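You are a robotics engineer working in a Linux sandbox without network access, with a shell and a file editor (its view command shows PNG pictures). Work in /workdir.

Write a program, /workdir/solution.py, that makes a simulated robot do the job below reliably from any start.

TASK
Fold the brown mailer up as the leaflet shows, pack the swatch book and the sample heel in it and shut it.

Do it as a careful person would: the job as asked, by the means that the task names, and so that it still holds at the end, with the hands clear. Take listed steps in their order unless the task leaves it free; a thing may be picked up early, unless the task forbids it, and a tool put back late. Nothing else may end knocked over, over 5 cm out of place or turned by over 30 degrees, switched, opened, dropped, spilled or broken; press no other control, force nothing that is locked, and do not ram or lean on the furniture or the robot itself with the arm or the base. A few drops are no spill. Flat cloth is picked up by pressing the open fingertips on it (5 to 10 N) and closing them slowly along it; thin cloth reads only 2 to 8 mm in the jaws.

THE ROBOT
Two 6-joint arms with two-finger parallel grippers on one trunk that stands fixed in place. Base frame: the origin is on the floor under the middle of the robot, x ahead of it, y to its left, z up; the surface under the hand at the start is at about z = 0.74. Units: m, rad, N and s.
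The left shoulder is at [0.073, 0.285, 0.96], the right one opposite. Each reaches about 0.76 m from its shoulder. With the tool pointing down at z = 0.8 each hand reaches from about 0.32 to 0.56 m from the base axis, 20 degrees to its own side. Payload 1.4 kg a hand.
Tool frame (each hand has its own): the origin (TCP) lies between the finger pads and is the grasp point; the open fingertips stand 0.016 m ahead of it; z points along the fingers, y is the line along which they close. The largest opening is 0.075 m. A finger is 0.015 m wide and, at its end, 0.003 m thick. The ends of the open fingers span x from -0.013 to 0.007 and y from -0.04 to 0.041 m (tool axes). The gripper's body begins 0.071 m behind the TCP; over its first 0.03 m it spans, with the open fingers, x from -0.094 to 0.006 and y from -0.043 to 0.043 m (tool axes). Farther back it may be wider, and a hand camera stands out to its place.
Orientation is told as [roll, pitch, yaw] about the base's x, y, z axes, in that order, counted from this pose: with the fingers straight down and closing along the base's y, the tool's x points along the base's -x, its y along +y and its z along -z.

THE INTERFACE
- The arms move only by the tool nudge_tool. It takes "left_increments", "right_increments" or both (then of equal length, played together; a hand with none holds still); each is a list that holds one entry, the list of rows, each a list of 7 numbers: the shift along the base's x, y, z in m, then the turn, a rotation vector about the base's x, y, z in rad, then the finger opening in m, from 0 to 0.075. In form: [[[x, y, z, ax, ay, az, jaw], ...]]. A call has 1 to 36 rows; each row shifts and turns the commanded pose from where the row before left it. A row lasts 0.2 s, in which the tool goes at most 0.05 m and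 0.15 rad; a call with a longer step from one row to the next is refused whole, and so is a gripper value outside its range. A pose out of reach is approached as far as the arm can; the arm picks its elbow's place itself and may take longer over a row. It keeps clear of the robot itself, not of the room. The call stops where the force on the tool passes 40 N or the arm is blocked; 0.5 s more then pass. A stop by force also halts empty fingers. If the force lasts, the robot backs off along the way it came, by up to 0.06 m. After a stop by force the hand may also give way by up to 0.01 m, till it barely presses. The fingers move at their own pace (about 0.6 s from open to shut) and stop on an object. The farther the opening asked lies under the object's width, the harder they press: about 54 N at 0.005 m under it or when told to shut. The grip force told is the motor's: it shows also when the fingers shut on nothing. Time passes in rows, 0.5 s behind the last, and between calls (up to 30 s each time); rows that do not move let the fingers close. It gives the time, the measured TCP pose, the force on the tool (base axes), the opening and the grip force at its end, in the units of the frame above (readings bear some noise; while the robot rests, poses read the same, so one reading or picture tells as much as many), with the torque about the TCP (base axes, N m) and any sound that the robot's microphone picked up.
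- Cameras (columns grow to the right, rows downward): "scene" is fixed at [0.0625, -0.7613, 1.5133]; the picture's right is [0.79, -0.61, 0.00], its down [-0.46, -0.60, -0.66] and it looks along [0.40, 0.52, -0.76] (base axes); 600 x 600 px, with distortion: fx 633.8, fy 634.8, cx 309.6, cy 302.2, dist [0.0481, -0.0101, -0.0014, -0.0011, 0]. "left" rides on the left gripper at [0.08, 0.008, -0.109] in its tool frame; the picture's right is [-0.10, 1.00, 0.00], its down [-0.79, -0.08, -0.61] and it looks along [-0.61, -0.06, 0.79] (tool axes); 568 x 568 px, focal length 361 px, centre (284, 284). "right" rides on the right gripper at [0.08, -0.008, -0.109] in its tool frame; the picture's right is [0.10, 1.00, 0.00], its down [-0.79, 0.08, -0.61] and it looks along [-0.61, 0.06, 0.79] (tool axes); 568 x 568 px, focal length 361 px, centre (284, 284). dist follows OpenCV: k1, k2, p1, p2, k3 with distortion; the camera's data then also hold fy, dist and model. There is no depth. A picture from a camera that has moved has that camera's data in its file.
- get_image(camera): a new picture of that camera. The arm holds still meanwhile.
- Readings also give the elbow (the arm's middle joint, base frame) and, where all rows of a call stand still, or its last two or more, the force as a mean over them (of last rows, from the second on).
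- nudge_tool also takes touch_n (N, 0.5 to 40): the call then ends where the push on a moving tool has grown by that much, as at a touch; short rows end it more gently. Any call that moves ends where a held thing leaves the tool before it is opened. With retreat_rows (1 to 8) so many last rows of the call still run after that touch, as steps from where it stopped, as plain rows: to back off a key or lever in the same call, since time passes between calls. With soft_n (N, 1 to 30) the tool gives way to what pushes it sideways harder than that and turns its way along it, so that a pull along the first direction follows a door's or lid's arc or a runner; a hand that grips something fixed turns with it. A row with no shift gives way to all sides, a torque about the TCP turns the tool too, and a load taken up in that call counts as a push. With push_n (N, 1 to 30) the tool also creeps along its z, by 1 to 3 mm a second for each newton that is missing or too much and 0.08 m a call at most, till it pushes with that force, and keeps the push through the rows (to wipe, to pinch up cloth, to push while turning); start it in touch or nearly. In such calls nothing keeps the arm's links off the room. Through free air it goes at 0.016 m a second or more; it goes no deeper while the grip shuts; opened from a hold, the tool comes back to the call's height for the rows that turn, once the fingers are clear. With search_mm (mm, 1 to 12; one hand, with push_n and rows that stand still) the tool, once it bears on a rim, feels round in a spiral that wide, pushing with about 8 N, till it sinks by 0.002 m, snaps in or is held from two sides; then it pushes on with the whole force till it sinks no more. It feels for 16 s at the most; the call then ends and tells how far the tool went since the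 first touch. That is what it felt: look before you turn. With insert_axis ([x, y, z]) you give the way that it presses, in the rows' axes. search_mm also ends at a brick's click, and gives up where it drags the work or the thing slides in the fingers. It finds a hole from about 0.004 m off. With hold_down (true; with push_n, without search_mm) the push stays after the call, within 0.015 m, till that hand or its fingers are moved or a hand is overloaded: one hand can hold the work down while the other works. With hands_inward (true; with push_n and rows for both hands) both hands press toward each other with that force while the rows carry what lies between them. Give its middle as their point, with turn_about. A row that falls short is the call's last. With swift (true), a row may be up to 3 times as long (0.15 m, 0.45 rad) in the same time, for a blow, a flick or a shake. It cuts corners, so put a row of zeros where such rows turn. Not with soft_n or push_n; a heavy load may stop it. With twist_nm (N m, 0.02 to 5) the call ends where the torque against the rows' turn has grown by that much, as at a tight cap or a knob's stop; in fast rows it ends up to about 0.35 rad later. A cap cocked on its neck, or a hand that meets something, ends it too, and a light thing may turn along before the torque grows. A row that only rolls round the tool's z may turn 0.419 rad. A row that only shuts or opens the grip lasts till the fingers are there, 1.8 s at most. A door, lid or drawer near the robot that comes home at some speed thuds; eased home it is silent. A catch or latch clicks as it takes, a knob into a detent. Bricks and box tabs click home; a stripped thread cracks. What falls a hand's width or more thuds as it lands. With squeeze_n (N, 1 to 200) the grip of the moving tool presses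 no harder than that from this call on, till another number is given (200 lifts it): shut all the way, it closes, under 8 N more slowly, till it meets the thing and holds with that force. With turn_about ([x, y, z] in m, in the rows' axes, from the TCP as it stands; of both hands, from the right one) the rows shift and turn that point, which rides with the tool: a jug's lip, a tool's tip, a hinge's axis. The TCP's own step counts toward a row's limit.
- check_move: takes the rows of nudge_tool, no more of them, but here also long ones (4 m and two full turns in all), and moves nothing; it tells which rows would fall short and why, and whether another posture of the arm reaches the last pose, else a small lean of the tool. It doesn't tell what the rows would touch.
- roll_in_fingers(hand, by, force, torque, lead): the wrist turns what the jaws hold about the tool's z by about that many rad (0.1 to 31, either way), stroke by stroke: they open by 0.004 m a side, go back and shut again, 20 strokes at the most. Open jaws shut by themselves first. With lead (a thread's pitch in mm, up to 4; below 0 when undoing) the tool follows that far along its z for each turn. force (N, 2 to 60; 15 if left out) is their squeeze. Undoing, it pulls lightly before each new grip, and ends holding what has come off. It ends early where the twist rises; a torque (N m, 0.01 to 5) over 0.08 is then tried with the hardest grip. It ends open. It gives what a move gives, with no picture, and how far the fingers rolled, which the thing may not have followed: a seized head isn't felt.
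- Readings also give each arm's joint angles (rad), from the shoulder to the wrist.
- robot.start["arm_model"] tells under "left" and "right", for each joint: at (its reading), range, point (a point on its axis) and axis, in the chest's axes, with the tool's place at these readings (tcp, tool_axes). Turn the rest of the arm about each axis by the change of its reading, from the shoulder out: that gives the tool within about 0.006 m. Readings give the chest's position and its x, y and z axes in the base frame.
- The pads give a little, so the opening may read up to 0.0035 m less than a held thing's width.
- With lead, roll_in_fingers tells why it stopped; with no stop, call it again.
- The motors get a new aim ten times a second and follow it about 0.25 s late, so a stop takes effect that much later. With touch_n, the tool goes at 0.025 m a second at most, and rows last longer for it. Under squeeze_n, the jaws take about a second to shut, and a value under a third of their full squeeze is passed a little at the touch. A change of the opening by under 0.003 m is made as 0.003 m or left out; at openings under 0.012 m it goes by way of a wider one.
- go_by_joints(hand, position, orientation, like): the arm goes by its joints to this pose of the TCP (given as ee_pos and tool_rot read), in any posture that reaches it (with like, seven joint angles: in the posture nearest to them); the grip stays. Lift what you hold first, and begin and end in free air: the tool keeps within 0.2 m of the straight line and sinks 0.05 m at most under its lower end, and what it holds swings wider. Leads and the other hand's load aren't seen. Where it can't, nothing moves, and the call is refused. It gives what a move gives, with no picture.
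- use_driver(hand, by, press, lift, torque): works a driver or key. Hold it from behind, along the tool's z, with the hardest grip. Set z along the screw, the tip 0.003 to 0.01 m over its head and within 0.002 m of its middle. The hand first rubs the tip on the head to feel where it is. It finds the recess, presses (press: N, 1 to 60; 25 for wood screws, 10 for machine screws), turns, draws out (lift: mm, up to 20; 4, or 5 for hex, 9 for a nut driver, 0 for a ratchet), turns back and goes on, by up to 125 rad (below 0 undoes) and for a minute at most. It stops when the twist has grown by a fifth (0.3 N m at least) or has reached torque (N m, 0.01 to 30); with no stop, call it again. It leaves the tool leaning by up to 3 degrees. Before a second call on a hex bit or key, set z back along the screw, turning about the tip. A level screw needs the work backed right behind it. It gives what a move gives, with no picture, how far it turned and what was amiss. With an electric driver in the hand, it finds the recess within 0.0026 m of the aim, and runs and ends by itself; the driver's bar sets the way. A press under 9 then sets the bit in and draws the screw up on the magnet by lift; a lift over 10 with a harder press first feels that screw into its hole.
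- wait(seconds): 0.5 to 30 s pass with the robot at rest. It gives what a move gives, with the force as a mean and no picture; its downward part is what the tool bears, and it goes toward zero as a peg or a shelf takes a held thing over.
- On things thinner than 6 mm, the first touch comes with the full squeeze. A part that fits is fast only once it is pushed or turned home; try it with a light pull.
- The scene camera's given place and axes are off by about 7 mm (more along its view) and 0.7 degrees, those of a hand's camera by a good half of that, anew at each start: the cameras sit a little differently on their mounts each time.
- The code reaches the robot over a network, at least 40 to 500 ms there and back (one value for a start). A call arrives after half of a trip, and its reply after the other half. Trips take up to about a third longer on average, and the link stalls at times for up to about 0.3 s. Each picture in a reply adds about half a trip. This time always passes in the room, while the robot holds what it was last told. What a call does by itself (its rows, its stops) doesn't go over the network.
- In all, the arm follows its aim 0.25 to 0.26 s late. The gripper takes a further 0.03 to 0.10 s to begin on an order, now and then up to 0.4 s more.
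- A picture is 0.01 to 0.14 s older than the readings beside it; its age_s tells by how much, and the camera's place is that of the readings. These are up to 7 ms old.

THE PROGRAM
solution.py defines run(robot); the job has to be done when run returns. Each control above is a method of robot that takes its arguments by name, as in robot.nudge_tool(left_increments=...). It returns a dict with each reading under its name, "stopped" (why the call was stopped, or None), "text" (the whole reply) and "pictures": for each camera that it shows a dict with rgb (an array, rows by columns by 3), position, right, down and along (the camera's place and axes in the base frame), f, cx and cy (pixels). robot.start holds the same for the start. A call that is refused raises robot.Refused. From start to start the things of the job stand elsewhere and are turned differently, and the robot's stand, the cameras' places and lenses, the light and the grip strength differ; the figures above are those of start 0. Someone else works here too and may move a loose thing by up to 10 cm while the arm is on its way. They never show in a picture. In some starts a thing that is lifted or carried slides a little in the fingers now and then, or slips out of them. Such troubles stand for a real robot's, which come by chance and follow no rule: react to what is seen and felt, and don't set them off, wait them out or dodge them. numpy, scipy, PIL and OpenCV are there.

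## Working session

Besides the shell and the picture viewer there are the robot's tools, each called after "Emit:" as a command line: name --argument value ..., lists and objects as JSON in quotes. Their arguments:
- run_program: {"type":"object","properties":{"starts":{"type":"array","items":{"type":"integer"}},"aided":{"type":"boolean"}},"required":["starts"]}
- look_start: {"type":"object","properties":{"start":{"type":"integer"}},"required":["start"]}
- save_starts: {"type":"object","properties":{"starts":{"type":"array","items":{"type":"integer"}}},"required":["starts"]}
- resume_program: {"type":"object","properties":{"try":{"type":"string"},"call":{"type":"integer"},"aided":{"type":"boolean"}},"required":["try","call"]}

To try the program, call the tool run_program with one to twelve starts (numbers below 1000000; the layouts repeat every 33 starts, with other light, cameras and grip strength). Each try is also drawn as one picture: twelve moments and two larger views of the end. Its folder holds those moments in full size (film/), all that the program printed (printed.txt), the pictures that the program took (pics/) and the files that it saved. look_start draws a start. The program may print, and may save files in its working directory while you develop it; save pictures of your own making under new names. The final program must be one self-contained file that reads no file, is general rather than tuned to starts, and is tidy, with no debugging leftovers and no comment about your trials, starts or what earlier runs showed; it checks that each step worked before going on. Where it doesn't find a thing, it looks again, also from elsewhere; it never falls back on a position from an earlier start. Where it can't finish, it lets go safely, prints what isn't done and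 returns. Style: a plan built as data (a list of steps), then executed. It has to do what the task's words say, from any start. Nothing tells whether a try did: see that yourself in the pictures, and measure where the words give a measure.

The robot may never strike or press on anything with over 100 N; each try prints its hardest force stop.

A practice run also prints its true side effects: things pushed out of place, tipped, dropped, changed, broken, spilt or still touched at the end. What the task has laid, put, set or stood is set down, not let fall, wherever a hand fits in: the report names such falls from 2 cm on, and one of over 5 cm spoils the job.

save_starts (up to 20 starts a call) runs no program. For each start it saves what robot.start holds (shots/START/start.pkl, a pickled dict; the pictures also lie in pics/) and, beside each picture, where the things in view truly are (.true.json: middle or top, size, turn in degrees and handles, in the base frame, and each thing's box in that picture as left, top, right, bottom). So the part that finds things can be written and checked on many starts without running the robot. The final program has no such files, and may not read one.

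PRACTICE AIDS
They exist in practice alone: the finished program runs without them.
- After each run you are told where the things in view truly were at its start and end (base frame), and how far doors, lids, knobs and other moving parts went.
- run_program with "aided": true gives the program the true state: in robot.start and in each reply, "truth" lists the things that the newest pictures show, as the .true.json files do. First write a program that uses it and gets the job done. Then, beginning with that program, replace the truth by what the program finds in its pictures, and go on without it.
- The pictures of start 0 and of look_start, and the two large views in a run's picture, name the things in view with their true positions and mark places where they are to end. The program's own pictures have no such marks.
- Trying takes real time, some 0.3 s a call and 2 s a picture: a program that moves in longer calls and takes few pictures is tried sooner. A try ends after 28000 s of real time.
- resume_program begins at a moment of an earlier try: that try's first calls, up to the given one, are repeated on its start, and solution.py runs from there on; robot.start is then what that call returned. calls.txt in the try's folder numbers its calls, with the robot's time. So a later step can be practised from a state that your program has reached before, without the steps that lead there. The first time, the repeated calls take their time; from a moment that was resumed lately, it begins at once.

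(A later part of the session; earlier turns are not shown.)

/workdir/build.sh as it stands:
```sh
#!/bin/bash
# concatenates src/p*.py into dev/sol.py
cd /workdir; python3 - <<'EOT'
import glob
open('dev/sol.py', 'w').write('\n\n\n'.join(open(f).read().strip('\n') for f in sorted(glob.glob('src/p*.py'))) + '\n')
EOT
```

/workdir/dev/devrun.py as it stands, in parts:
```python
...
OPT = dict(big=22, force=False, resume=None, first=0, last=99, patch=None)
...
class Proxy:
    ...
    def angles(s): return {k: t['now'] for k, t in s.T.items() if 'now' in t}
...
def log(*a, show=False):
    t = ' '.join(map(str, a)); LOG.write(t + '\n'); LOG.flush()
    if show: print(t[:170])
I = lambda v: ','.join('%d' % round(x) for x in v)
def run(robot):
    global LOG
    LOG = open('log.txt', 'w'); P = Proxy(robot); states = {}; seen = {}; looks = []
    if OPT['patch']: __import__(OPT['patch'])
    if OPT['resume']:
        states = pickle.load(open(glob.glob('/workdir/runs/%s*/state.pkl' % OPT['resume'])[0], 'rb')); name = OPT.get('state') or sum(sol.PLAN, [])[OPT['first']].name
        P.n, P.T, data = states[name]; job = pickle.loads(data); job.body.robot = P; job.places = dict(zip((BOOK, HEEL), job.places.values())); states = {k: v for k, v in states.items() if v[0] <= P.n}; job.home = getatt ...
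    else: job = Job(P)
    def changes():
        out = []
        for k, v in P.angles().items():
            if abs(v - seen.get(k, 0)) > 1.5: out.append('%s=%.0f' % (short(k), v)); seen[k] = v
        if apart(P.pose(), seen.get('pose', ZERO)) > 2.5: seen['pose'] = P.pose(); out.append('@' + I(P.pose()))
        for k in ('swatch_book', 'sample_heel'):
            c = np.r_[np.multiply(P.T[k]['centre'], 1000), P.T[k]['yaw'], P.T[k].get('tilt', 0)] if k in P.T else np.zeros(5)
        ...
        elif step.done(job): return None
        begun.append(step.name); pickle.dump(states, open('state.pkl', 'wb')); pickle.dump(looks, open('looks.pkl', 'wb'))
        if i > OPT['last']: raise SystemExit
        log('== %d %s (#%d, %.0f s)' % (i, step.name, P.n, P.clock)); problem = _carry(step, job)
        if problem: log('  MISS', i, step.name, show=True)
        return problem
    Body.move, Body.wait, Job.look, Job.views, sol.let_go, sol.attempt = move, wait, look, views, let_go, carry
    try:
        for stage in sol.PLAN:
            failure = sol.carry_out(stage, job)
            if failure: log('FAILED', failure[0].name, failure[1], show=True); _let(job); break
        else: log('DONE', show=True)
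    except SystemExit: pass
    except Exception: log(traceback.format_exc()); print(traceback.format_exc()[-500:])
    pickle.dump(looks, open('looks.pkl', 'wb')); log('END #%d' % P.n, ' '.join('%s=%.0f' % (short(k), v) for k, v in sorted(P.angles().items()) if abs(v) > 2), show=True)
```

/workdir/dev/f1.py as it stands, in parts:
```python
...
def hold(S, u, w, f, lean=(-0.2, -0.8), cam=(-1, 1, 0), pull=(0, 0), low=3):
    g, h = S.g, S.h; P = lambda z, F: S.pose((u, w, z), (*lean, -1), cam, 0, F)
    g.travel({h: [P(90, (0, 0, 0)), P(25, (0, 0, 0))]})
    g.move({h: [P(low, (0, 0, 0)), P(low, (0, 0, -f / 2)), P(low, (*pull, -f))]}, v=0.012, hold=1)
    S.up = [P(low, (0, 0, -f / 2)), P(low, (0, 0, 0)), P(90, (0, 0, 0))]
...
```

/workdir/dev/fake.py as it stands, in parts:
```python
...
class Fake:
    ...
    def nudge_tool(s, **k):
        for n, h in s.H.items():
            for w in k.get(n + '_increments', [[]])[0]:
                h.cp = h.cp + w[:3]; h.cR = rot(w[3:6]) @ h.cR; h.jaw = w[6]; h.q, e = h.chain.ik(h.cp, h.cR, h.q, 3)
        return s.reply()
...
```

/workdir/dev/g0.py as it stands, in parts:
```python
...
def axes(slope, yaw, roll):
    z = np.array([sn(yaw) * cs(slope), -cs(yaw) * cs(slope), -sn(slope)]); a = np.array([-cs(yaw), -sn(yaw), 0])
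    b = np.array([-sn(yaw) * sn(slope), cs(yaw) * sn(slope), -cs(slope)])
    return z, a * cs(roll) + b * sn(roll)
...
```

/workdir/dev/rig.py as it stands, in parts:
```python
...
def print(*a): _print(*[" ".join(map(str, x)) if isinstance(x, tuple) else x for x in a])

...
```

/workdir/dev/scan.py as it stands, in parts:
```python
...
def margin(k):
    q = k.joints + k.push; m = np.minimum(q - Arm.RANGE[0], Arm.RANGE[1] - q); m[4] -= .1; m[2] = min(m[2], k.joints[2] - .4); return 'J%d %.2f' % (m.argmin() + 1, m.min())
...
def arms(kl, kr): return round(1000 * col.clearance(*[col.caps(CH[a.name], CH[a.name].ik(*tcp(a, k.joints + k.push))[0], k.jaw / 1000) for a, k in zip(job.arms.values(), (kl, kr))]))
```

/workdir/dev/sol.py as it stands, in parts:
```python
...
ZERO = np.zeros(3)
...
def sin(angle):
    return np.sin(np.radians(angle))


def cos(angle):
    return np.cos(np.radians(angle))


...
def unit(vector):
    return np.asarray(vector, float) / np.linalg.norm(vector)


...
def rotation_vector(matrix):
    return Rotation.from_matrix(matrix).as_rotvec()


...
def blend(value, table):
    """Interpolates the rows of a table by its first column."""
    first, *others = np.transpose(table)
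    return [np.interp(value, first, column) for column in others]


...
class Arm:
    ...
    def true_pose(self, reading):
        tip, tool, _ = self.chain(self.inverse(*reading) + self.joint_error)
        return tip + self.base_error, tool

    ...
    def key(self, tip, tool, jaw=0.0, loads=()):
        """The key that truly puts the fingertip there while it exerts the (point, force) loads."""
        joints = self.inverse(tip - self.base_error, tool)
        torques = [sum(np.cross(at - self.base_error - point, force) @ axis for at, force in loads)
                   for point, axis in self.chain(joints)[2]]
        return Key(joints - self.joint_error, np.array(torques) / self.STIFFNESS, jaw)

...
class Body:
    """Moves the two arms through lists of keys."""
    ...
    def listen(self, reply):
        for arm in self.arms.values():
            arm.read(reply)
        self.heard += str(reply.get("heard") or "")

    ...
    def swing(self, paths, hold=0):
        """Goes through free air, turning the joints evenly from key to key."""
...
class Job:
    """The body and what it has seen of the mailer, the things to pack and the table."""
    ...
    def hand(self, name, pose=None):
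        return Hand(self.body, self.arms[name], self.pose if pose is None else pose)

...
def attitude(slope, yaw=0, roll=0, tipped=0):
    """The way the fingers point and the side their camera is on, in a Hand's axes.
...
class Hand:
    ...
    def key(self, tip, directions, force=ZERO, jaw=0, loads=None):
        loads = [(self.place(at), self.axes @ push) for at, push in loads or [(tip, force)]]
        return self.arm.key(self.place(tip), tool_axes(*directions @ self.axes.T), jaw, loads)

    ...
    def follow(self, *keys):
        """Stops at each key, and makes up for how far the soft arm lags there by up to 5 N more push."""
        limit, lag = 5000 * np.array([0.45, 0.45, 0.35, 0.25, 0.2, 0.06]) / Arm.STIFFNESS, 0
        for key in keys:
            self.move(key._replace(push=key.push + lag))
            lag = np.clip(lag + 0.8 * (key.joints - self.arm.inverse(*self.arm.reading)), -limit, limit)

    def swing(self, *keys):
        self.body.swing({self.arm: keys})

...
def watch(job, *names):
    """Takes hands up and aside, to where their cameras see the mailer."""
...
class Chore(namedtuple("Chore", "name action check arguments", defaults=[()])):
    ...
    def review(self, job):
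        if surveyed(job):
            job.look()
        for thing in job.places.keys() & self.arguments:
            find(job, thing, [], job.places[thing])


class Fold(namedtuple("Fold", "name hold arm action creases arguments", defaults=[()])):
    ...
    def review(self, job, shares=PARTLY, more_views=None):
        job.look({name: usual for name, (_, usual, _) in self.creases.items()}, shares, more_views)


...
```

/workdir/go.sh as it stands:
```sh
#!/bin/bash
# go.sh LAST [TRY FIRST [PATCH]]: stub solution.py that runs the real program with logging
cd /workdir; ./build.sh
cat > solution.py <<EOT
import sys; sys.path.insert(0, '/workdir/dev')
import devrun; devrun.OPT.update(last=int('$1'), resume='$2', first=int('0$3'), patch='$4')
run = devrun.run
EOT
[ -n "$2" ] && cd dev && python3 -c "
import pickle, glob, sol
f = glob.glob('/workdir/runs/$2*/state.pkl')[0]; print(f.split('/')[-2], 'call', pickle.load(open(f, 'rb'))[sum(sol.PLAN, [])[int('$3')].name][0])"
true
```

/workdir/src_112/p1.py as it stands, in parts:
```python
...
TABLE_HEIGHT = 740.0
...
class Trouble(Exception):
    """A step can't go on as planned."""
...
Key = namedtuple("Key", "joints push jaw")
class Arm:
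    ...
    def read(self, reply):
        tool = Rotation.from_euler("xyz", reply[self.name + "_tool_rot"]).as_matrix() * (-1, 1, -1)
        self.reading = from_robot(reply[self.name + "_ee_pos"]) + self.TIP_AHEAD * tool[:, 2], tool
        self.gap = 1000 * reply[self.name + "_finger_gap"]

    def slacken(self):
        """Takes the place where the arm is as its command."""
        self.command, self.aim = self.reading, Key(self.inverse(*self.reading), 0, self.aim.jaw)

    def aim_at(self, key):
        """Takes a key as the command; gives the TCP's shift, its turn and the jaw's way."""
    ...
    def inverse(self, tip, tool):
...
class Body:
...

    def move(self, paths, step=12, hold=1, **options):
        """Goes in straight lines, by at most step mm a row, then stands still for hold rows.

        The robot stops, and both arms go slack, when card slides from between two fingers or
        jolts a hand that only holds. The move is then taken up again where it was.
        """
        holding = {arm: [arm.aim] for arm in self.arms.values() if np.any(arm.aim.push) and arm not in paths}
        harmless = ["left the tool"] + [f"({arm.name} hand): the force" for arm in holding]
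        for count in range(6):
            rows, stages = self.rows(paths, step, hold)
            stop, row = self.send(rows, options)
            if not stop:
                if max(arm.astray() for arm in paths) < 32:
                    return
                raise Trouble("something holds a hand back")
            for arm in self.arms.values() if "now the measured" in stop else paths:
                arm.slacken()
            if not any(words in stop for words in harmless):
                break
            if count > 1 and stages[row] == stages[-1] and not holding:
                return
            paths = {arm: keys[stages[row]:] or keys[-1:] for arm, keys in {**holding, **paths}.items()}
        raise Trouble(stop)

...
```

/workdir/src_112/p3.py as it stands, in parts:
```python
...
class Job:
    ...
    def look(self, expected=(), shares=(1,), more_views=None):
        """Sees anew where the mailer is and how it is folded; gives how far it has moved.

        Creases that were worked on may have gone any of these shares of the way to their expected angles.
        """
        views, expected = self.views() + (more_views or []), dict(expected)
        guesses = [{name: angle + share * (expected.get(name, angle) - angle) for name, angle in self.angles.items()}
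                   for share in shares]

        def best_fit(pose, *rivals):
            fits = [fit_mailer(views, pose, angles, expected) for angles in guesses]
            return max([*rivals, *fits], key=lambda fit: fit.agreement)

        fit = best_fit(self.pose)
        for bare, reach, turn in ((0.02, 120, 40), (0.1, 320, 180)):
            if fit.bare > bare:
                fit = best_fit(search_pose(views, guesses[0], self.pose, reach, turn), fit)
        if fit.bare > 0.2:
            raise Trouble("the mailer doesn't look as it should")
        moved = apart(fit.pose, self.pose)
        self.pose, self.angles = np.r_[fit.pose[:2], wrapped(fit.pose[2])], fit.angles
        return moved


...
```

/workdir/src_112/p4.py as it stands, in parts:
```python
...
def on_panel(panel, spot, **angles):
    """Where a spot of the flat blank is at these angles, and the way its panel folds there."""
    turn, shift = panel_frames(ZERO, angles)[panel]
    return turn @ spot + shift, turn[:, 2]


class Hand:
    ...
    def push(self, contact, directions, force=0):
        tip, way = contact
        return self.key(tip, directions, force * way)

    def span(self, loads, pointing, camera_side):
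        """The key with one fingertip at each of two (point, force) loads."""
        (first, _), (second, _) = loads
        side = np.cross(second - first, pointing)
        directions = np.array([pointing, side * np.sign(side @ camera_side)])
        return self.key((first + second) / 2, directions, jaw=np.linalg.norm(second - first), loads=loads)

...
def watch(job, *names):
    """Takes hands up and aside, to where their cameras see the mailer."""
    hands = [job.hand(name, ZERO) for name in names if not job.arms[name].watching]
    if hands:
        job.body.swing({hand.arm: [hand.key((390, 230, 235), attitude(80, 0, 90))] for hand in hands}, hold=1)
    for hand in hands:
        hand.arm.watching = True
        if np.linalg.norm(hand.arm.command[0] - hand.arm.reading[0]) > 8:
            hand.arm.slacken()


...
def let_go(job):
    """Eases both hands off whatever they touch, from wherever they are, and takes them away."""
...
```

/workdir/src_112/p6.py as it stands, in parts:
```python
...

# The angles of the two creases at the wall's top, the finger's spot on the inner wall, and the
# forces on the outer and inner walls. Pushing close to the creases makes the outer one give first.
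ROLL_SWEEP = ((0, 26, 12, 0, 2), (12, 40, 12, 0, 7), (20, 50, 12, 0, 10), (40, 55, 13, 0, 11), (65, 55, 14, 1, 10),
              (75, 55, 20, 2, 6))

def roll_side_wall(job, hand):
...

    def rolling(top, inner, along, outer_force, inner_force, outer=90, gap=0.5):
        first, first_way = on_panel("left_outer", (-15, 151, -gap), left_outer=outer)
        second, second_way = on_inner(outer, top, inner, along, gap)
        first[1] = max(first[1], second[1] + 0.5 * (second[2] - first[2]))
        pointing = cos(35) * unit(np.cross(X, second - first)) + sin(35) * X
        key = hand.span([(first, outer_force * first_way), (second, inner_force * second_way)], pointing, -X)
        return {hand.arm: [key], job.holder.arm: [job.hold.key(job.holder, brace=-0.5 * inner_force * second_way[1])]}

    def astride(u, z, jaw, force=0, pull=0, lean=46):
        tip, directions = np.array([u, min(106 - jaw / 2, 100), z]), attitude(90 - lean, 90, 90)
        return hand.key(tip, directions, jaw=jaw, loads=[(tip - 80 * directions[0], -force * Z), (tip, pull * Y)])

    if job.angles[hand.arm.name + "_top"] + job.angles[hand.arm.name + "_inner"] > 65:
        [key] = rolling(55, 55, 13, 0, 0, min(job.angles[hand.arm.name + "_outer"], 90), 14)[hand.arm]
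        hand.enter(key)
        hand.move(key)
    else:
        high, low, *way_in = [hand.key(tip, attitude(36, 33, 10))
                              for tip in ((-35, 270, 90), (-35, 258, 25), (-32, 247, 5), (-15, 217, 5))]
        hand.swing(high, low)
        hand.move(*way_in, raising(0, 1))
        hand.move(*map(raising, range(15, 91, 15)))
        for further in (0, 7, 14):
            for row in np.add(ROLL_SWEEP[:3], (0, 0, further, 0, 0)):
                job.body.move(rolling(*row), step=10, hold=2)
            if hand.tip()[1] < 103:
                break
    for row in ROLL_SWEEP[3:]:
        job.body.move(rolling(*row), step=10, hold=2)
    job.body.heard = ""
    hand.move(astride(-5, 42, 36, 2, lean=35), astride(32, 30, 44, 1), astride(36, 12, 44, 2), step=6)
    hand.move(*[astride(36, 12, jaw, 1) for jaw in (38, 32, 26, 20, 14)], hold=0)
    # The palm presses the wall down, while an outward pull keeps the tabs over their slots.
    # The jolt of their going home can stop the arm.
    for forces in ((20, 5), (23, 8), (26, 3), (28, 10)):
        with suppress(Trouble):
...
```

```bash
cd /workdir
cd dev; cat > x7.py <<'E'
import glob, re, sys
out = []
for f in sorted(sum([glob.glob('/workdir/runs/%s*/log.txt' % p) for p in sys.argv[1:]], [])):
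    A = {}; rows = None
    for l in open(f):
        for k, v in re.findall(r' ([lr][tio])=(-?\d+)(?![\d(])', l): A[k] = int(v)
        if l.startswith('== '):
            rows = None
            if 'roll the' in l: s = 'l' if 'left' in l else 'r'; rows = [f.split('/')[-2].replace('_start', '/') + s, (A.get(s + 't', 0), A.get(s + 'i', 0))]; out.append(rows)
        m = re.search(r'roll_side_wall:(\d+) [lr]\[(-?\d+),(-?\d+),(-?\d+)', l)
        if rows and m and m[1] in ('35', '39'): rows.append((A.get(s + 't', 0), A.get(s + 'i', 0), int(m[3]), int(m[4])))
out = [r for r in out if len(r) > 6]
print(len(out), 'with more rows:', sum(len(r) > 9 for r in out))
out.sort(key=lambda r: r[4][0] - r[4][1])
for r in out[:9] + out[len(out) // 2:][:2] + out[-2:] + [r for r in out if len(r) > 9][:4]: print(r[0], *['/'.join(map(str, x)) for x in r[1:9]])
E
python3 x7.py 098 099 10 111 113
cat > ../solution.py <<'E'
import sys; sys.path.insert(0, '/workdir/dev')
from sol import *
np.set_printoptions(precision=1, suppress=True)
def run(robot):
    job = Job(robot); arm = job.arms['right']; hand = job.hand('right', ZERO); W = hand.key((390, 230, 235), attitude(80, 0, 90))
    def cycle(t):
        hand.swing(hand.key((450, 150, 150), attitude(40, 30))); job.body.swing({arm: [W]}, hold=1)
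        print(t, arm.reading[0] - arm.command[0], np.degrees(rotation_vector(arm.reading[1] @ arm.command[1].T)))
    def sync():
        tip, tool = arm.command
        r = robot.go_by_joints(hand='right', position=((tip - 16 * tool[:, 2] + 740 * Z) / 1000).tolist(), orientation=Rotation.from_matrix(tool * (-1, 1, -1)).as_euler('xyz').tolist(), like=np.insert(arm.aim.joints, 2, 0).tolist())
        job.body.listen(r); print('  sync', r['stopped'], r['clock'], arm.reading[0] - arm.command[0])
    watch(job, 'left', 'right'); cycle('plain'); cycle('plain'); sync(); cycle('synced')
    for d in ([.007, 0, 0, 0, 0, .03, 0], [0, 0, -.007, 0.03, 0, 0, 0], [0, .007, .007, 0, -.03, 0, 0], [0, -.002, -.002, 0, 0, 0, 0]):
        robot.nudge_tool(right_increments=[[d]]); cycle('off'); sync(); cycle('synced')
E
```

```text
22 with more rows: 0
108/103r 4/21 7/29/104/76 14/40/99/69 21/52/99/63 90/44/102/47 98/51/104/45 98/51/99/44
108/23l 4/22 9/27/102/74 16/40/98/65 22/52/99/60 82/49/103/47 92/53/104/46 92/51/98/46
108/7l 4/20 8/26/104/74 14/37/101/65 23/44/101/60 72/47/106/50 72/58/104/51 72/68/99/48
113/151l 1/20 6/28/103/72 12/40/99/65 26/46/99/59 87/42/102/46 96/51/103/43 96/53/99/41
108/18r 6/20 11/27/103/74 16/34/99/66 25/42/97/62 83/42/103/49 83/42/102/53 88/42/97/54
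108/103l 4/17 9/22/103/79 14/31/101/69 25/40/101/61 85/37/106/50 93/39/107/52 95/37/100/53
108/30l 4/18 9/25/100/75 14/34/97/68 31/40/97/59 98/32/102/46 98/43/102/48 98/43/97/49
111/134l 4/18 9/25/103/72 16/35/100/65 31/39/100/58 96/33/103/45 98/46/104/44 98/46/99/44
108/18l 3/18 9/27/102/71 16/36/99/64 33/40/99/57 96/36/101/42 98/49/102/40 98/49/97/39
108/23r 4/17 10/24/101/74 15/32/97/67 32/38/98/59 91/35/102/47 98/38/102/48 98/38/96/50
108/2r 5/17 8/24/101/76 17/33/99/68 33/37/99/61 92/34/103/49 98/41/103/48 98/38/97/49
108/129l 4/12 11/21/101/76 17/27/98/69 41/27/97/59 98/27/101/48 98/33/102/51 98/38/96/50
113/149r 3/12 12/22/100/75 20/28/98/68 49/28/98/59 99/25/101/48 99/40/100/46 99/44/95/45
```

Emit:
run_program --starts '[20]' --aided true

```text
start 20: the program ran to its end; ended at 106 s after 32 calls; force stops 0; side effects: none; picture: runs/117_start20/film.png
truly, at the start (base frame, m): brown mailer middle [0.456, -0.014, 0.741], turned -166.0 degrees; swatch book middle [0.465, 0.207, 0.748], turned 3.0 degrees; brown mailer inside top [0.457, -0.018, 0.743], turned -166.0 degrees; sample heel middle [0.422, -0.449, 0.748], turned -11.0 degrees; brown mailer right lid wing middle [0.389, -0.227, 0.741], turned to 0.0 degrees (shut 90.0, open 0.0); brown mailer right back ear middle [0.353, -0.137, 0.741], turned to 0.0 degrees (shut 90.0, open 0.0); brown mailer right front ear middle [0.308, 0.046, 0.741], turned to -0.0 degrees (shut 90.0, open 0.0); brown mailer right wall top middle [0.291, -0.055, 0.741], turned to 0.0 degrees (shut 90.0, open 0.0); brown mailer right outer wall middle [0.325, -0.047, 0.741], turned to -0.0 degrees (shut 90.0, open 0.0); brown mailer right inner wall middle [0.258, -0.063, 0.741], turned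 to 0.0 degrees (shut 90.0, open 0.0); brown mailer lid middle [0.501, -0.198, 0.741], turned to 0.0 degrees (shut 90.0, open 0.0); brown mailer back wall middle [0.479, -0.107, 0.741], turned to -0.0 degrees (shut 90.0, open 0.0); brown mailer tuck flap middle [0.523, -0.286, 0.741], turned to -0.0 degrees (shut 90.0, open 0.0); brown mailer front wall middle [0.433, 0.078, 0.741], turned to 0.0 degrees (shut 90.0, open 0.0); brown mailer left lid wing middle [0.614, -0.172, 0.741], turned to 0.0 degrees (shut 90.0, open 0.0); brown mailer left back ear middle [0.603, -0.075, 0.741], turned to 0.0 degrees (shut 90.0, open 0.0)
truly, at the end (base frame, m): brown mailer middle [0.456, -0.014, 0.741], turned -166.0 degrees; swatch book middle [0.465, 0.207, 0.748], turned 3.0 degrees; brown mailer inside top [0.457, -0.018, 0.743], turned -166.0 degrees; sample heel middle [0.422, -0.449, 0.748], turned -11.0 degrees; brown mailer right lid wing middle [0.389, -0.227, 0.741], turned to 0.0 degrees (shut 90.0, open 0.0); brown mailer right back ear middle [0.353, -0.137, 0.741], turned to 0.0 degrees (shut 90.0, open 0.0); brown mailer lid middle [0.501, -0.198, 0.741], turned to 0.0 degrees (shut 90.0, open 0.0); brown mailer tuck flap middle [0.523, -0.286, 0.741], turned to -0.0 degrees (shut 90.0, open 0.0); brown mailer back wall middle [0.479, -0.107, 0.741], turned to -0.0 degrees (shut 90.0, open 0.0); brown mailer front wall middle [0.433, 0.078, 0.741], turned to 0.0 degrees (shut 90.0, open 0.0); brown mailer right outer wall middle [0.325, -0.047, 0.741], turned to -0.0 degrees (shut 90.0, open 0.0); brown mailer right wall top middle [0.291, -0.055, 0.741], turned to 0.0 degrees (shut 90.0, open 0.0); brown mailer right front ear middle [0.308, 0.046, 0.741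], turned to -0.0 degrees (shut 90.0, open 0.0); brown mailer left front ear middle [0.558, 0.108, 0.741], turned to -0.0 degrees (shut 90.0, open 0.0); brown mailer right inner wall middle [0.258, -0.063, 0.741], turned to 0.0 degrees (shut 90.0, open 0.0); brown mailer left lid wing middle [0.614, -0.172, 0.741], turned to 0.0 degrees (shut 90.0, open 0.0)
truly, parts that move: brown mailer right lid wing turns from 90 (shut) to 0 (open) degrees: 0 at the start, 0 to 0 on the way, 0 at the end; brown mailer right back ear turns from 90 (shut) to 0 (open) degrees: 0 at the start, 0 to 0 on the way, 0 at the end; brown mailer right front ear turns from 90 (shut) to 0 (open) degrees: -0 at the start, -0 to -0 on the way, -0 at the end; brown mailer right wall top turns from 90 (shut) to 0 (open) degrees: 0 at the start, 0 to 0 on the way, 0 at the end; brown mailer right outer wall turns from 90 (shut) to 0 (open) degrees: -0 at the start, -0 to -0 on the way, -0 at the end; brown mailer right inner wall turns from 90 (shut) to 0 (open) degrees: 0 at the start, 0 to 0 on the way, 0 at the end; brown mailer lid turns from 90 (shut) to 0 (open) degrees: 0 at the start, 0 to 0 on the way, 0 at the end; brown mailer back wall turns from 90 (shut) to 0 (open) degrees: -0 at the start, -0 to -0 on the way, -0 at the end
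plain [-0.4 -0.2 -2.1] [ 0.1  0.5 -0.3]
plain [ 0.5 -0.9 -1.8] [ 0.1  0.3 -0.2]
  sync None 22.2 [ 0.7 -0.  -1.8]
synced [-1.  -0.9 -2.3] [-0.   0.4 -0.3]
off [ 6.1 -0.5 -3. ] [0.2 0.5 1.5]
  sync None 40.9 [ 1.1 -0.1 -0.7]
synced [ 0.1 -0.5 -2.5] [ 0.1  0.1 -0.4]
off [-0.3  0.2 -9.2] [ 1.8  0.5 -0.2]
  sync None 59.5 [ 0.2 -0.  -0.3]
synced [ 0.4 -0.9 -1.5] [ 0.   0.4 -0.5]
off [0.1 6.9 5.1] [ 0.1 -1.3 -0.4]
  sync None 78.4 [1.  1.2 2.7]
synced [-0.2 -0.  -3.1] [-0.   0.6 -0.3]
off [-1.1 -1.4 -5.6] [ 0.1  0.5 -0.4]
  sync None 97.1 [-0.3 -0.5 -2.5]
synced [-0.8 -0.2 -2.8] [ 0.4  0.4 -0.4]
```

```bash
cd /workdir; python3 - <<'E'
def sub(p, old, new):
    s = open(p).read(); assert s.count(old) == 1, (p, old); open(p, 'w').write(s.replace(old, new))
sub('src/p1.py', '''        self.command, self.aim = self.reading, Key(self.inverse(*self.reading), 0, self.aim.jaw)
''', '''        self.command, self.aim = self.reading, Key(self.inverse(*self.reading), 0, self.aim.jaw)
        self.adrift = True
''')
sub('src/p1.py', '''    def move(self, paths, step=12''', '''    def anchor(self, arm):
        """Gives an arm in free air its command outright: rows are relative, and a stop leaves them off."""
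        tip, tool = arm.command
        position = (tip - arm.TIP_AHEAD * tool[:, 2] + TABLE_HEIGHT * Z) / 1000
        orientation = Rotation.from_matrix(tool * (-1, 1, -1)).as_euler("xyz")
        if arm.adrift or np.linalg.norm(tip - arm.reading[0]) > 6:
            with suppress(self.robot.Refused):
                reply = self.robot.go_by_joints(hand=arm.name, position=position.tolist(), orientation=orientation.tolist(),
                                                like=np.insert(arm.aim.joints, 2, 0).tolist())
                self.listen(reply)
                arm.adrift = bool(reply["stopped"])
        if np.linalg.norm(tip - arm.reading[0]) > 8:
            arm.slacken()

    def move(self, paths, step=12''')
sub('src/p4.py', '''        hand.arm.watching = True
        if np.linalg.norm(hand.arm.command[0] - hand.arm.reading[0]) > 8:
            hand.arm.slacken()
''', '''        job.body.anchor(hand.arm)
        hand.arm.watching = True
''')
sub('src/p3.py', '''        return moved
''', '''        # Of the two close creases at a side wall's top only the sum can be seen.
        for top, inner in (("left_top", "left_inner"), ("right_top", "right_inner")):
            both = self.angles[top] + self.angles[inner]
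            self.angles[top] = np.interp(both, (50, 180), (0, 90))
            self.angles[inner] = both - self.angles[top]
        return moved
''')
sub('src/p6.py', '''# The angles of the two creases at the wall's top, the finger's spot on the inner wall, and the
# forces on the outer and inner walls. Pushing close to the creases makes the outer one give first.
ROLL_SWEEP = ((0, 26, 12, 0, 2), (12, 40, 12, 0, 7), (20, 50, 12, 0, 10), (40, 55, 13, 0, 11), (65, 55, 14, 1, 10),
              (75, 55, 20, 2, 6))''', '''# The angles of the two creases at the wall's top, the finger's spot on the inner wall, the forces
# on the outer and inner walls, and the drag along the inner one. Pushing close to the creases and
# dragging away from them makes the outer crease give first.
ROLL_SWEEP = ((0, 26, 9, 0, 2, 0), (12, 40, 11, 0, 7, 1), (20, 50, 12, 0, 10, 3), (40, 55, 13, 0, 11, 5),
              (65, 55, 14, 1, 10, 0), (75, 55, 20, 2, 6, 0))''')
sub('src/p6.py', '''    def rolling(top, inner, along, outer_force, inner_force, outer=90, gap=0.5):
        first, first_way = on_panel("left_outer", (-15, 151, -gap), left_outer=outer)
''', '''    def rolling(top, inner, along, outer_force, inner_force, drag, outer=90, gap=0.5):
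        first, first_way = on_panel("left_outer", (-15, 151, -gap - drag), left_outer=outer)
''')
sub('src/p6.py', '''        key = hand.span([(first, outer_force * first_way), (second, inner_force * second_way)], pointing, -X)
        return {hand.arm: [key], job.holder.arm: [job.hold.key(job.holder, brace=-0.5 * inner_force * second_way[1])]}
''', '''        push = inner_force * second_way + drag * np.cross(second_way, X)
        key = hand.span([(first, outer_force * first_way), (second, push)], pointing, -X)
        return {hand.arm: [key], job.holder.arm: [job.hold.key(job.holder, brace=-0.5 * push[1])]}
''')
sub('src/p6.py', 'rolling(55, 55, 13, 0, 0, min(', 'rolling(55, 55, 13, 0, 0, 0, min(')
sub('src/p6.py', '''(0, 0, further, 0, 0)):
                job.body.move(rolling(*row), step=10, hold=2)
            if hand.tip()[1] < 103:
                break
''', '''(0, 0, further, 0, 0, 0)):
                job.body.move(rolling(*row), step=10, hold=2)
            if hand.tip()[1] < 103:
                break
        else:
            raise Trouble("the inner wall doesn't bend over")
''')
sub('dev/devrun.py', '''    try:
        for stage in sol.PLAN:''', '''    try:
        if OPT.get('prep'):
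            job.body.listen(P.start); P.T = {}
            if OPT['prep'] == 'free':
                job.hold = None
                for a in job.arms.values(): a.slacken(); a.watching = False
                watch(job, *job.arms)
            STEPS[OPT['first']].review(job)
        for stage in sol.PLAN:''')
sub('go.sh', "patch='$4')", "patch='$4', prep='$5')")
E
python3 -c "
import numpy as np; print(np.cross([0,-1,0],[1,0,0]), np.cross([0,0,-1],[1,0,0]))"; ./go.sh 16 113_start151 16; cat > rl.sh <<'E'
#!/bin/bash
# rl.sh RUN STEP: compact log of a roll step
./lg.sh $1 $2 ${3:-$2} | sed -E 's/(\]) [lr]\[[^]]*\]/\1/; s/ r-?[0-9]+,-?[0-9]+,-?[0-9]+\]/]/; s/^ #[0-9]+ //' | grep -v "^take\|^let_go.*\] *$" | cut -c1-110
E
chmod +x rl.sh; sed -i "s/job.home = getattr(job, 'home', None)/[setattr(a, 'adrift', getattr(a, 'adrift', False)) for a in job.arms.values()]; job.home = getattr(job, 'home', None)/" dev/devrun.py
```

```text
[0 0 1] [ 0 -1  0]
113_start151 call 307
```

Emit:
resume_program --try "112_start151" --call 303 --aided true

```text
start 151: the program ran to its end; ended at 1287 s after 281 calls; force stops 1, the hardest at 41 N; side effects: none; picture: runs/118_start151/film.png
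truly, at the start (base frame, m): brown mailer middle [0.401, -0.176, 0.741], turned -75.0 degrees; swatch book middle [0.409, 0.17, 0.748], turned 119.0 degrees; brown mailer inside top [0.404, -0.175, 0.743], turned -75.0 degrees; sample heel middle [0.443, -0.542, 0.748], turned 12.0 degrees; brown mailer left front ear middle [0.276, -0.076, 0.741], turned to -0.0 degrees (shut 90.0, open 0.0); brown mailer left inner wall middle [0.348, 0.021, 0.741], turned to 0.0 degrees (shut 90.0, open 0.0); brown mailer left wall top middle [0.357, -0.012, 0.741], turned to 0.0 degrees (shut 90.0, open 0.0); brown mailer left outer wall middle [0.366, -0.045, 0.741], turned to 0.0 degrees (shut 90.0, open 0.0); brown mailer left back ear middle [0.458, -0.027, 0.741], turned to 0.0 degrees (shut 90.0, open 0.0); brown mailer front wall middle [0.309, -0.2, 0.741], turned to 0.0 degrees (shut 90.0, open 0.0); brown mailer back wall middle [0.493, -0.151, 0.741], turned to -0.0 degrees (shut 90.0, open 0.0); brown mailer left lid wing middle [0.555, -0.015, 0.741], turned to 0.0 degrees (shut 90.0, open 0.0); brown mailer right front ear middle [0.343, -0.324, 0.741], turned to -0.0 degrees (shut 90.0, open 0.0); brown mailer right inner wall middle [0.454, -0.373, 0.741], turned to 0.0 degrees (shut 90.0, open 0.0); brown mailer lid middle [0.584, -0.127, 0.741], turned to 0.0 degrees (shut 90.0, open 0.0); brown mailer right wall top middle [0.445, -0.34, 0.741], turned to 0.0 degrees (shut 90.0, open 0.0)
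truly, at the end (base frame, m): brown mailer middle [0.475, -0.004, 0.741], turned -93.0 degrees; brown mailer inside top [0.479, -0.004, 0.743], turned -93.0 degrees; brown mailer right lid wing middle [0.534, -0.12, 0.869], turned to 25.3 degrees (shut 90.0, open 0.0); brown mailer left inner wall middle [0.48, 0.119, 0.816], turned to 83.6 degrees (shut 90.0, open 0.0); brown mailer left wall top middle [0.481, 0.14, 0.794], turned to 4.7 degrees (shut 90.0, open 0.0); brown mailer left lid wing middle [0.553, 0.108, 0.868], turned to 4.9 degrees (shut 90.0, open 0.0); brown mailer right front ear middle [0.425, -0.102, 0.778], turned to 90.5 degrees (shut 90.0, open 0.0); brown mailer left front ear middle [0.435, 0.096, 0.778], turned to 94.4 degrees (shut 90.0, open 0.0); brown mailer right inner wall middle [0.465, -0.208, 0.742], turned to -0.0 degrees (shut 90.0, open 0.0); brown mailer right wall top middle [0.466, -0.174, 0.742], turned to 0.1 degrees (shut 90.0, open 0.0); brown mailer left outer wall middle [0.48, 0.119, 0.766], turned to 51.3 degrees (shut 90.0, open 0.0); brown mailer right back ear middle [0.506, -0.107, 0.773], turned to 87.8 degrees (shut 90.0, open 0.0); brown mailer right outer wall middle [0.468, -0.139, 0.742], turned to 0.4 degrees (shut 90.0, open 0.0); brown mailer tuck flap middle [0.56, -0.008, 0.956], turned to 3.5 degrees (shut 90.0, open 0.0); brown mailer left back ear middle [0.516, 0.094, 0.773], turned to 89.2 degrees (shut 90.0, open 0.0); brown mailer lid middle [0.549, -0.008, 0.866], turned to -5.4 degrees (shut 90.0, open 0.0)
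truly, parts that move: brown mailer left front ear turns from 90 (shut) to 0 (open) degrees: -0 at the start, -0 to 159.7 on the way, 94.4 at the end; brown mailer left inner wall turns from 90 (shut) to 0 (open) degrees: 0 at the start, 0 to 144.6 on the way, 83.6 at the end; brown mailer left wall top turns from 90 (shut) to 0 (open) degrees: 0 at the start, -28.4 to 71 on the way, 4.7 at the end; brown mailer left outer wall turns from 90 (shut) to 0 (open) degrees: 0 at the start, 0 to 90.5 on the way, 51.3 at the end; brown mailer left back ear turns from 90 (shut) to 0 (open) degrees: 0 at the start, 0 to 149.9 on the way, 89.2 at the end; brown mailer front wall turns from 90 (shut) to 0 (open) degrees: 0 at the start, 0 to 90.6 on the way, 74.2 at the end; brown mailer back wall turns from 90 (shut) to 0 (open) degrees: -0 at the start, -0 to 92.1 on the way, 87.8 at the end; brown mailer left lid wing turns from 90 (shut) to 0 (open) degrees: 0 at the start, -0.3 to 12.2 on the way, 4.9 at the end
  STOP stopped in row 5 (left hand): the held thing left the tool; the commanded pose is now the measured one
  TROUBLE the side wall's tabs haven't clicked home
  MISS 16 roll the left side wall over
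  STOP stopped in row 13 (left hand): the force on the tool passed its limit at 41 N (the readings are from after the stop); the commanded pose is now the measured one
  TROUBLE stopped in row 13 (left hand): the force on the tool passed its limit at 41 N (the readings are from after the stop); the commanded pose is now the measured one
  MISS 16 roll the left side wall over
  TROUBLE something holds a hand back
  MISS 16 roll the left side wall over
  TROUBLE something holds a hand back
  MISS 16 roll the left side wall over
  TROUBLE something holds a hand back
  MISS 16 roll the left side wall over
  MISS 14 set the back wall upright
  MISS 14 set the back wall upright
  MISS 14 set the back wall upright
  MISS 14 set the back wall upright
  STOP stopped in row 10 (left hand): the held thing left the tool; the commanded pose is now the measured one
  TROUBLE something holds a hand back
  MISS 16 roll the left side wall over
FAILED roll the left side wall over something holds a hand back
END #588 back=88 flap=4 front=74 lbe=89 lfe=94 li=84 lo=51 lt=5 lw=5 lid=-5 rbe=88 rfe=90 rw=25
```

```bash
cd /workdir; ./rl.sh 118 16; ./go.sh 16 113_start151 16 "" free
```

```text
#### runs/118_start151
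== 16 roll the left side wall over (#307, 0 s)
LOOK0 d-11,-5,-1 lfe=87(93) rw=34(25) lfe=93 li=20 lbe=86 front=88 back=84 rfe=91 rbe=88 rw=25 flap=3 @466,7,1
roll:31 li=23
roll:32 l[-12,216,18 e3,5,3] li=29 lt=3 lo=2
roll:33 l[-20,96,102 e0,-3,11 g39.9] li=32 lt=6 lo=86 lbe=89
roll:36 l[-14,105,77 e1,-4,12 g33.7] li=30 lt=5 lo=89
roll:36 l[-17,100,68 e-2,-3,4 g34.0] li=38 lt=10 lo=90 lbe=91
roll:36 l[-18,98,63 e-3,-2,0 g34.3] li=53 lt=15
roll:42 l[-27,101,46 e-12,2,-14 g34.0] li=108 lt=21 lo=84 lbe=89
roll:42 l[-25,104,41 e-10,9,-14 g25.4] lfe=90 li=132 lt=18 lo=89
roll:42 l[-25,102,44 e-10,9,-8 g25.1] li=134
roll:44 l[34,85,20 e-2,1,8 g43.9] li=128 lt=14 @469,5,0
  STOP stopped in row 5 (left hand): the held thing left the tool
roll:45 l[36,99,18 e0,0,6 g12.5] Fr-3,-1,25=24 li=122 lt=53
roll:50 l[36,101,18 e0,1,6 g8.6] lt=58
roll:51 l[30,105,10 e-6,5,-2 g8.6] Fl-2,-4,24=23 li=120
roll:52 l[30,104,10 e-6,4,-2 g12.2] li=115 lt=61
roll:50 l[37,101,18 e1,1,6 g8.6] li=109 lt=71
roll:51 l[28,107,5 e-8,7,-7 g8.3] Fl-5,-4,26=26 
roll:52 l[29,108,5 e-7,8,-7 g12.5] 
roll:50 l[37,100,18 e1,0,6 g8.6] 
roll:51 l[28,105,5 e-8,5,-7 g8.3] Fl-5,0,28=28 
roll:52 l[28,105,5 e-8,5,-7 g12.2] 
roll:50 l[37,100,18 e1,0,6 g8.3] li=113 lt=67
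roll:51 l[27,109,4 e-9,9,-8 g8.3] Fl-6,-7,32=32 Fr-2,-3,22=22 
roll:52 l[27,107,3 e-9,7,-9 g13.2] li=105 lt=70
roll:56 l[-30,91,92 e0,0,-3 g29.7] Fr-3,-1,25=24 li=76 lt=40 lo=52 lbe=86
  TROUBLE the side wall's tabs haven't clicked home
let_go:8 r[-63,53,21 e4,-2,3 g22.1] front=77
LOOK1 d-9,-5,-1 lo=51(51) lt=44(40) li=69(74) 
  MISS 16 roll the left side wall over
== 16 roll the left side wall over (#350, 817 s)
LOOK2 d-11,-4,-1 li=68(74) 
LOOK3 d-11,-4,-1 li=68(74) 
roll:27 l[-16,147,52 e-1,1,0 g52.5] 
roll:42 l[-24,106,52 e-9,7,-8 g33.0] lt=44 lo=74 lbe=126 back=92
roll:42 l[-23,106,56 e-8,11,0 g26.4] li=116 lt=-1 lo=79
roll:42 l[-21,105,62 e-6,12,10 g25.7] li=109 lt=7
  STOP stopped in row 13 (left hand): the force on the tool passed its limit at 41 N 
roll:44 l[21,90,60 e-15,6,48 g42.6] li=100 lt=24 lo=81 lbe=89 @489,2,-3
  TROUBLE stopped in row 13 (left hand): the force on the tool passed its limit at 41 N 
let_go:8 l[20,89,59 e-1,-1,-1 g62.7] lfe=88 li=96 lo=77
let_go:8 l[-30,86,107 e-1,-1,-2 g62.7] li=77 lt=23 lo=52
let_go:8 r[-53,58,23 e0,1,0 g2.0] @486,1,-2
let_go:8 r[-54,59,22 e-1,1,-1 g22.1] front=76
LOOK4 d-10,-4,-1 lo=51(52) lt=33(23) li=65(77) 
  MISS 16 roll the left side wall over
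== 16 roll the left side wall over (#399, 911 s)
release:1 r[-70,54,23 e9,-2,2 g2.0] @434,5,0
release:2 r[-76,55,22 e3,0,0 g55.1] front=75
LOOK8 d-11,-3,-1 lt=30(22) li=63(76) 
LOOK9 d-10,-4,0 lt=29(22) li=63(76) 
roll:27 l[-16,147,52 e-1,1,0 g53.1] 
roll:42 l[-24,106,52 e-9,7,-8 g32.7] Fr-2,0,22=22 li=87 lt=30 lo=75 lbe=126 back=92
roll:42 l[-22,106,55 e-7,11,0 g26.7] li=122 lt=-8 lo=79
roll:42 l[-17,102,60 e-2,9,8 g24.8] @469,4,0
roll:44 l[37,78,39 e1,-6,27 g43.6] li=128 lt=6 lo=86 lbe=90 lw=5 lid=-7 @481,-3,-3
roll:45 l[43,79,40 e7,-20,28 g31.4] lfe=90 li=145 lt=-7 lo=89 lw=12 lid=-15 @484,-6,-4
  TROUBLE something holds a hand back
let_go:8 l[43,84,40 e0,5,1 g14.5] li=129 lt=37 back=90 lw=6 lid=-4
let_go:8 l[43,82,41 e0,3,1 g51.5] li=112 lt=26 lo=86
let_go:8 l[-8,82,84 e2,0,-1 g51.5] li=83 lt=13 lo=52 lbe=87
let_go:8 r[-54,61,20 e4,-2,5 g2.0] @482,-5,-3
let_go:8 r[-53,61,20 e4,-3,5 g22.1] front=78
let_go:8 r[-65,96,72 e0,-1,-4 g22.1] front=75
LOOK10 d-10,-4,0 lo=51(52) lt=31(13) li=64(82) 
  MISS 16 roll the left side wall over
== 16 roll the left side wall over (#431, 977 s)
LOOK11 d-10,-3,0 lt=31(13) li=64(82) 
LOOK12 d-9,-4,0 lt=31(13) li=64(82) 
roll:27 l[-17,147,55 e-2,1,3 g53.1] 
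roll:42 l[-25,100,54 e-10,1,-6 g33.3] lfe=137 li=98 lo=82 lbe=89
roll:42 l[-24,100,57 e-9,5,1 g26.1] li=129 lt=-23 lo=86
roll:42 l[-18,99,64 e-3,6,12 g25.4] li=100 lt=8 @480,3,-1
roll:44 l[59,71,58 e23,-13,46 g43.9] lfe=124 li=109 lt=1 lo=89 @492,-6,-6
  TROUBLE something holds a hand back
let_go:8 l[62,71,63 e2,0,5 g64.0] lfe=93 li=104 lt=7 lo=80
let_go:8 l[4,71,96 e1,-1,-3 g64.0] li=82 lt=5 lo=52 lbe=86 @490,-5,-4
let_go:8 r[-59,60,19 e6,-3,6 g2.0] @489,-3,-3
let_go:8 r[-59,59,19 e6,-3,6 g22.1] front=77
let_go:8 r[-72,96,70 e1,0,-4 g22.1] front=75
LOOK13 d-10,-4,-1 lfe=86(93) lo=51(52) lt=26(5) li=61(82) 
  MISS 16 roll the left side wall over
== 16 roll the left side wall over (#459, 1037 s)
LOOK14 d-11,-4,-1 lfe=86(93) lt=25(5) li=61(82) 
LOOK15 d-10,-4,-1 lfe=85(93) lt=25(5) li=61(82) 
roll:27 l[-15,147,53 e0,0,1 g53.1] 
roll:42 l[-23,112,51 e-8,14,-8 g34.7] lfe=135 li=128 lt=-12 lo=62 lbe=140
roll:42 l[-20,112,53 e-5,17,-3 g32.7] lfe=141 li=138 lt=-23 lo=65 lbe=150
roll:42 l[-11,95,60 e4,2,8 g34.7] Fr3,0,22=22 lfe=160 li=120 lt=-7 lo=73 lbe=89 front=89 back=92 @483,-5,-3
roll:44 l[76,75,65 e40,-9,53 g44.6] lfe=145 li=103 lt=10 front=86 @500,-16,-8
  TROUBLE something holds a hand back
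let_go:8 l[78,77,68 e3,2,4 g44.6] lfe=95
let_go:8 l[78,77,68 e2,2,3 g64.7] lo=64
let_go:8 l[18,75,99 e1,1,-3 g64.4] li=83 lt=5 lo=52 @497,-14,-6
let_go:8 r[-53,64,19 e7,-3,6 g2.0] @495,-10,-4
let_go:8 r[-55,63,17 e5,-4,4 g22.1] front=75
LOOK16 d-10,-3,-1 lfe=85(94) lo=51(51) lt=44(5) li=69(83) 
  MISS 16 roll the left side wall over
== 16 roll the left side wall over (#554, 1213 s)
release:1 r[-68,53,19 e6,0,-2 g2.0] @429,2,0
release:2 r[-73,53,18 e1,0,-3 g54.8] front=75
LOOK28 d-11,-4,-1 lfe=86(94) lt=22(4) li=60(83) 
LOOK29 d-10,-4,-1 front=76(88) lfe=86(94) lt=25(4) li=61(82) 
roll:27 l[-16,150,51 e-1,1,0 g53.1] 
  STOP stopped in row 10 (left hand): the held thing left the tool
roll:42 l[-20,101,51 e-5,3,-9 g33.3] lfe=115 li=118 lt=-4 lo=76 back=89 @470,3,0
roll:42 l[-19,102,54 e-4,7,-1 g27.1] lfe=117 li=140 lt=-28 lo=80
roll:42 l[-16,98,60 e-1,5,8 g27.1] lfe=121 li=120 lt=-6 front=91
roll:44 l[57,69,54 e21,-15,42 g43.2] li=111 lt=2 lo=90 @482,-8,-7
  TROUBLE something holds a hand back
let_go:8 l[55,69,55 e-2,1,0 g63.0] lfe=94 li=108 lt=8 lo=82
let_go:8 l[-5,72,87 e-6,2,-10 g62.7] li=87 lt=6 lo=57 @477,-4,-3
let_go:8 l[-61,71,128 e-6,1,-9 g62.7] li=84 lo=52 front=89
let_go:8 r[-65,57,14 e-1,-4,2 g22.1] front=75
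LOOK30 d-9,-4,0 lfe=86(94) lo=50(51) lt=26(5) li=62(84) 
  MISS 16 roll the left side wall over
FAILED roll the left side wall over something holds a hand back
END #588 back=88 flap=4 front=74 lbe=89 lfe=94 li=84 lo=51 lt=5 lw=5 lid=-5 rbe=88 rfe=90 rw=25
113_start151 call 307
```

```bash
cd /workdir
cat > dev/y1.py <<'E'
"""patch: probes the roll's first stage"""
import sol, devrun
from sol import *
def roll(job, hand):
    P = job.body.robot; s = hand.arm.name
    def on_inner(outer, top, inner, along, gap): return on_panel("left_inner", (-15, 173 + along, -gap), left_outer=outer, left_top=top, left_inner=inner)
    def raising(angle, force=2.5):
        jaw, slope, roll = blend(angle, ((0, 0, 35, 10), (20, 0, 32, 0), (90, 40, 28, 0))); tip, way = on_inner(angle, 0, 26, 40, 3.5); d = attitude(slope, 33, roll)
        return hand.key(tip + np.cross(*d) * jaw / 2, d, jaw=jaw, loads=[(tip, force * way)])
    def rolling(top, inner, along, of, f, direction, gap1, gap2=0.5):
        first, w1 = on_panel("left_outer", (-15, 151, -gap1), left_outer=90); second, w2 = on_inner(90, top, inner, along, gap2)
        first[1] = max(first[1], second[1] + 0.5 * (second[2] - first[2])); push = f * np.array([0, -cos(direction), -sin(direction)])
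        key = hand.span([(first, of * w1), (second, push)], cos(35) * unit(np.cross(X, second - first)) + sin(35) * X, -X)
        return {hand.arm: [key], job.holder.arm: [job.hold.key(job.holder, brace=-0.5 * push[1])]}
    def state():
        A = P.angles(); tool = hand.axes.T @ hand.arm.true_pose(hand.arm.reading)[1]; y = tool[:, 1] * np.sign(tool[2, 1]); t = hand.tip() + y * hand.arm.gap / 2
        return A[s + '_top'], A[s + '_inner'], t
    high, low, *way_in = [hand.key(tip, attitude(36, 33, 10)) for tip in ((-35, 270, 90), (-35, 258, 25), (-32, 247, 5), (-15, 217, 5))]
    hand.swing(high, low); hand.move(*way_in, raising(0, 1)); hand.move(*map(raising, range(15, 91, 15)))
    for along, direction in ((12, 65), (12, 40), (4, 40), (4, 55), (8, 65), (8, 40), (8, 50)):
        hand.move(raising(90)); k = rolling(4, 26, along, 0, 2.5, 30, .5)[hand.arm][0]; hand.follow(k, k, k); out = ['%.1f/%.1f@%s' % (*state()[:2], devrun.I(state()[2]))]
        for f in (6, 8, 10, 12, 14, 16):
            job.body.move(rolling(*blend(f, ((2.5, 4, 26), (12, 16, 46))), along, 0, f, direction, 5), step=10, hold=2); t, i, tip = state(); out.append('%dN %.1f/%.1f@%s' % (f, t, i, devrun.I(tip)))
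            if i > 41 or t > 15.5: break
        devrun.log('PROBE', along, direction, ' '.join(out))
        if i > 60 or t > 25: break
    raise SystemExit
for st in sol.PLAN:
    for k, x in enumerate(st):
        if x.action is sol.roll_side_wall: st[k] = x._replace(action=roll)
E
./go.sh 16 113_start151 16 y1
```

```text
113_start151 call 307
```

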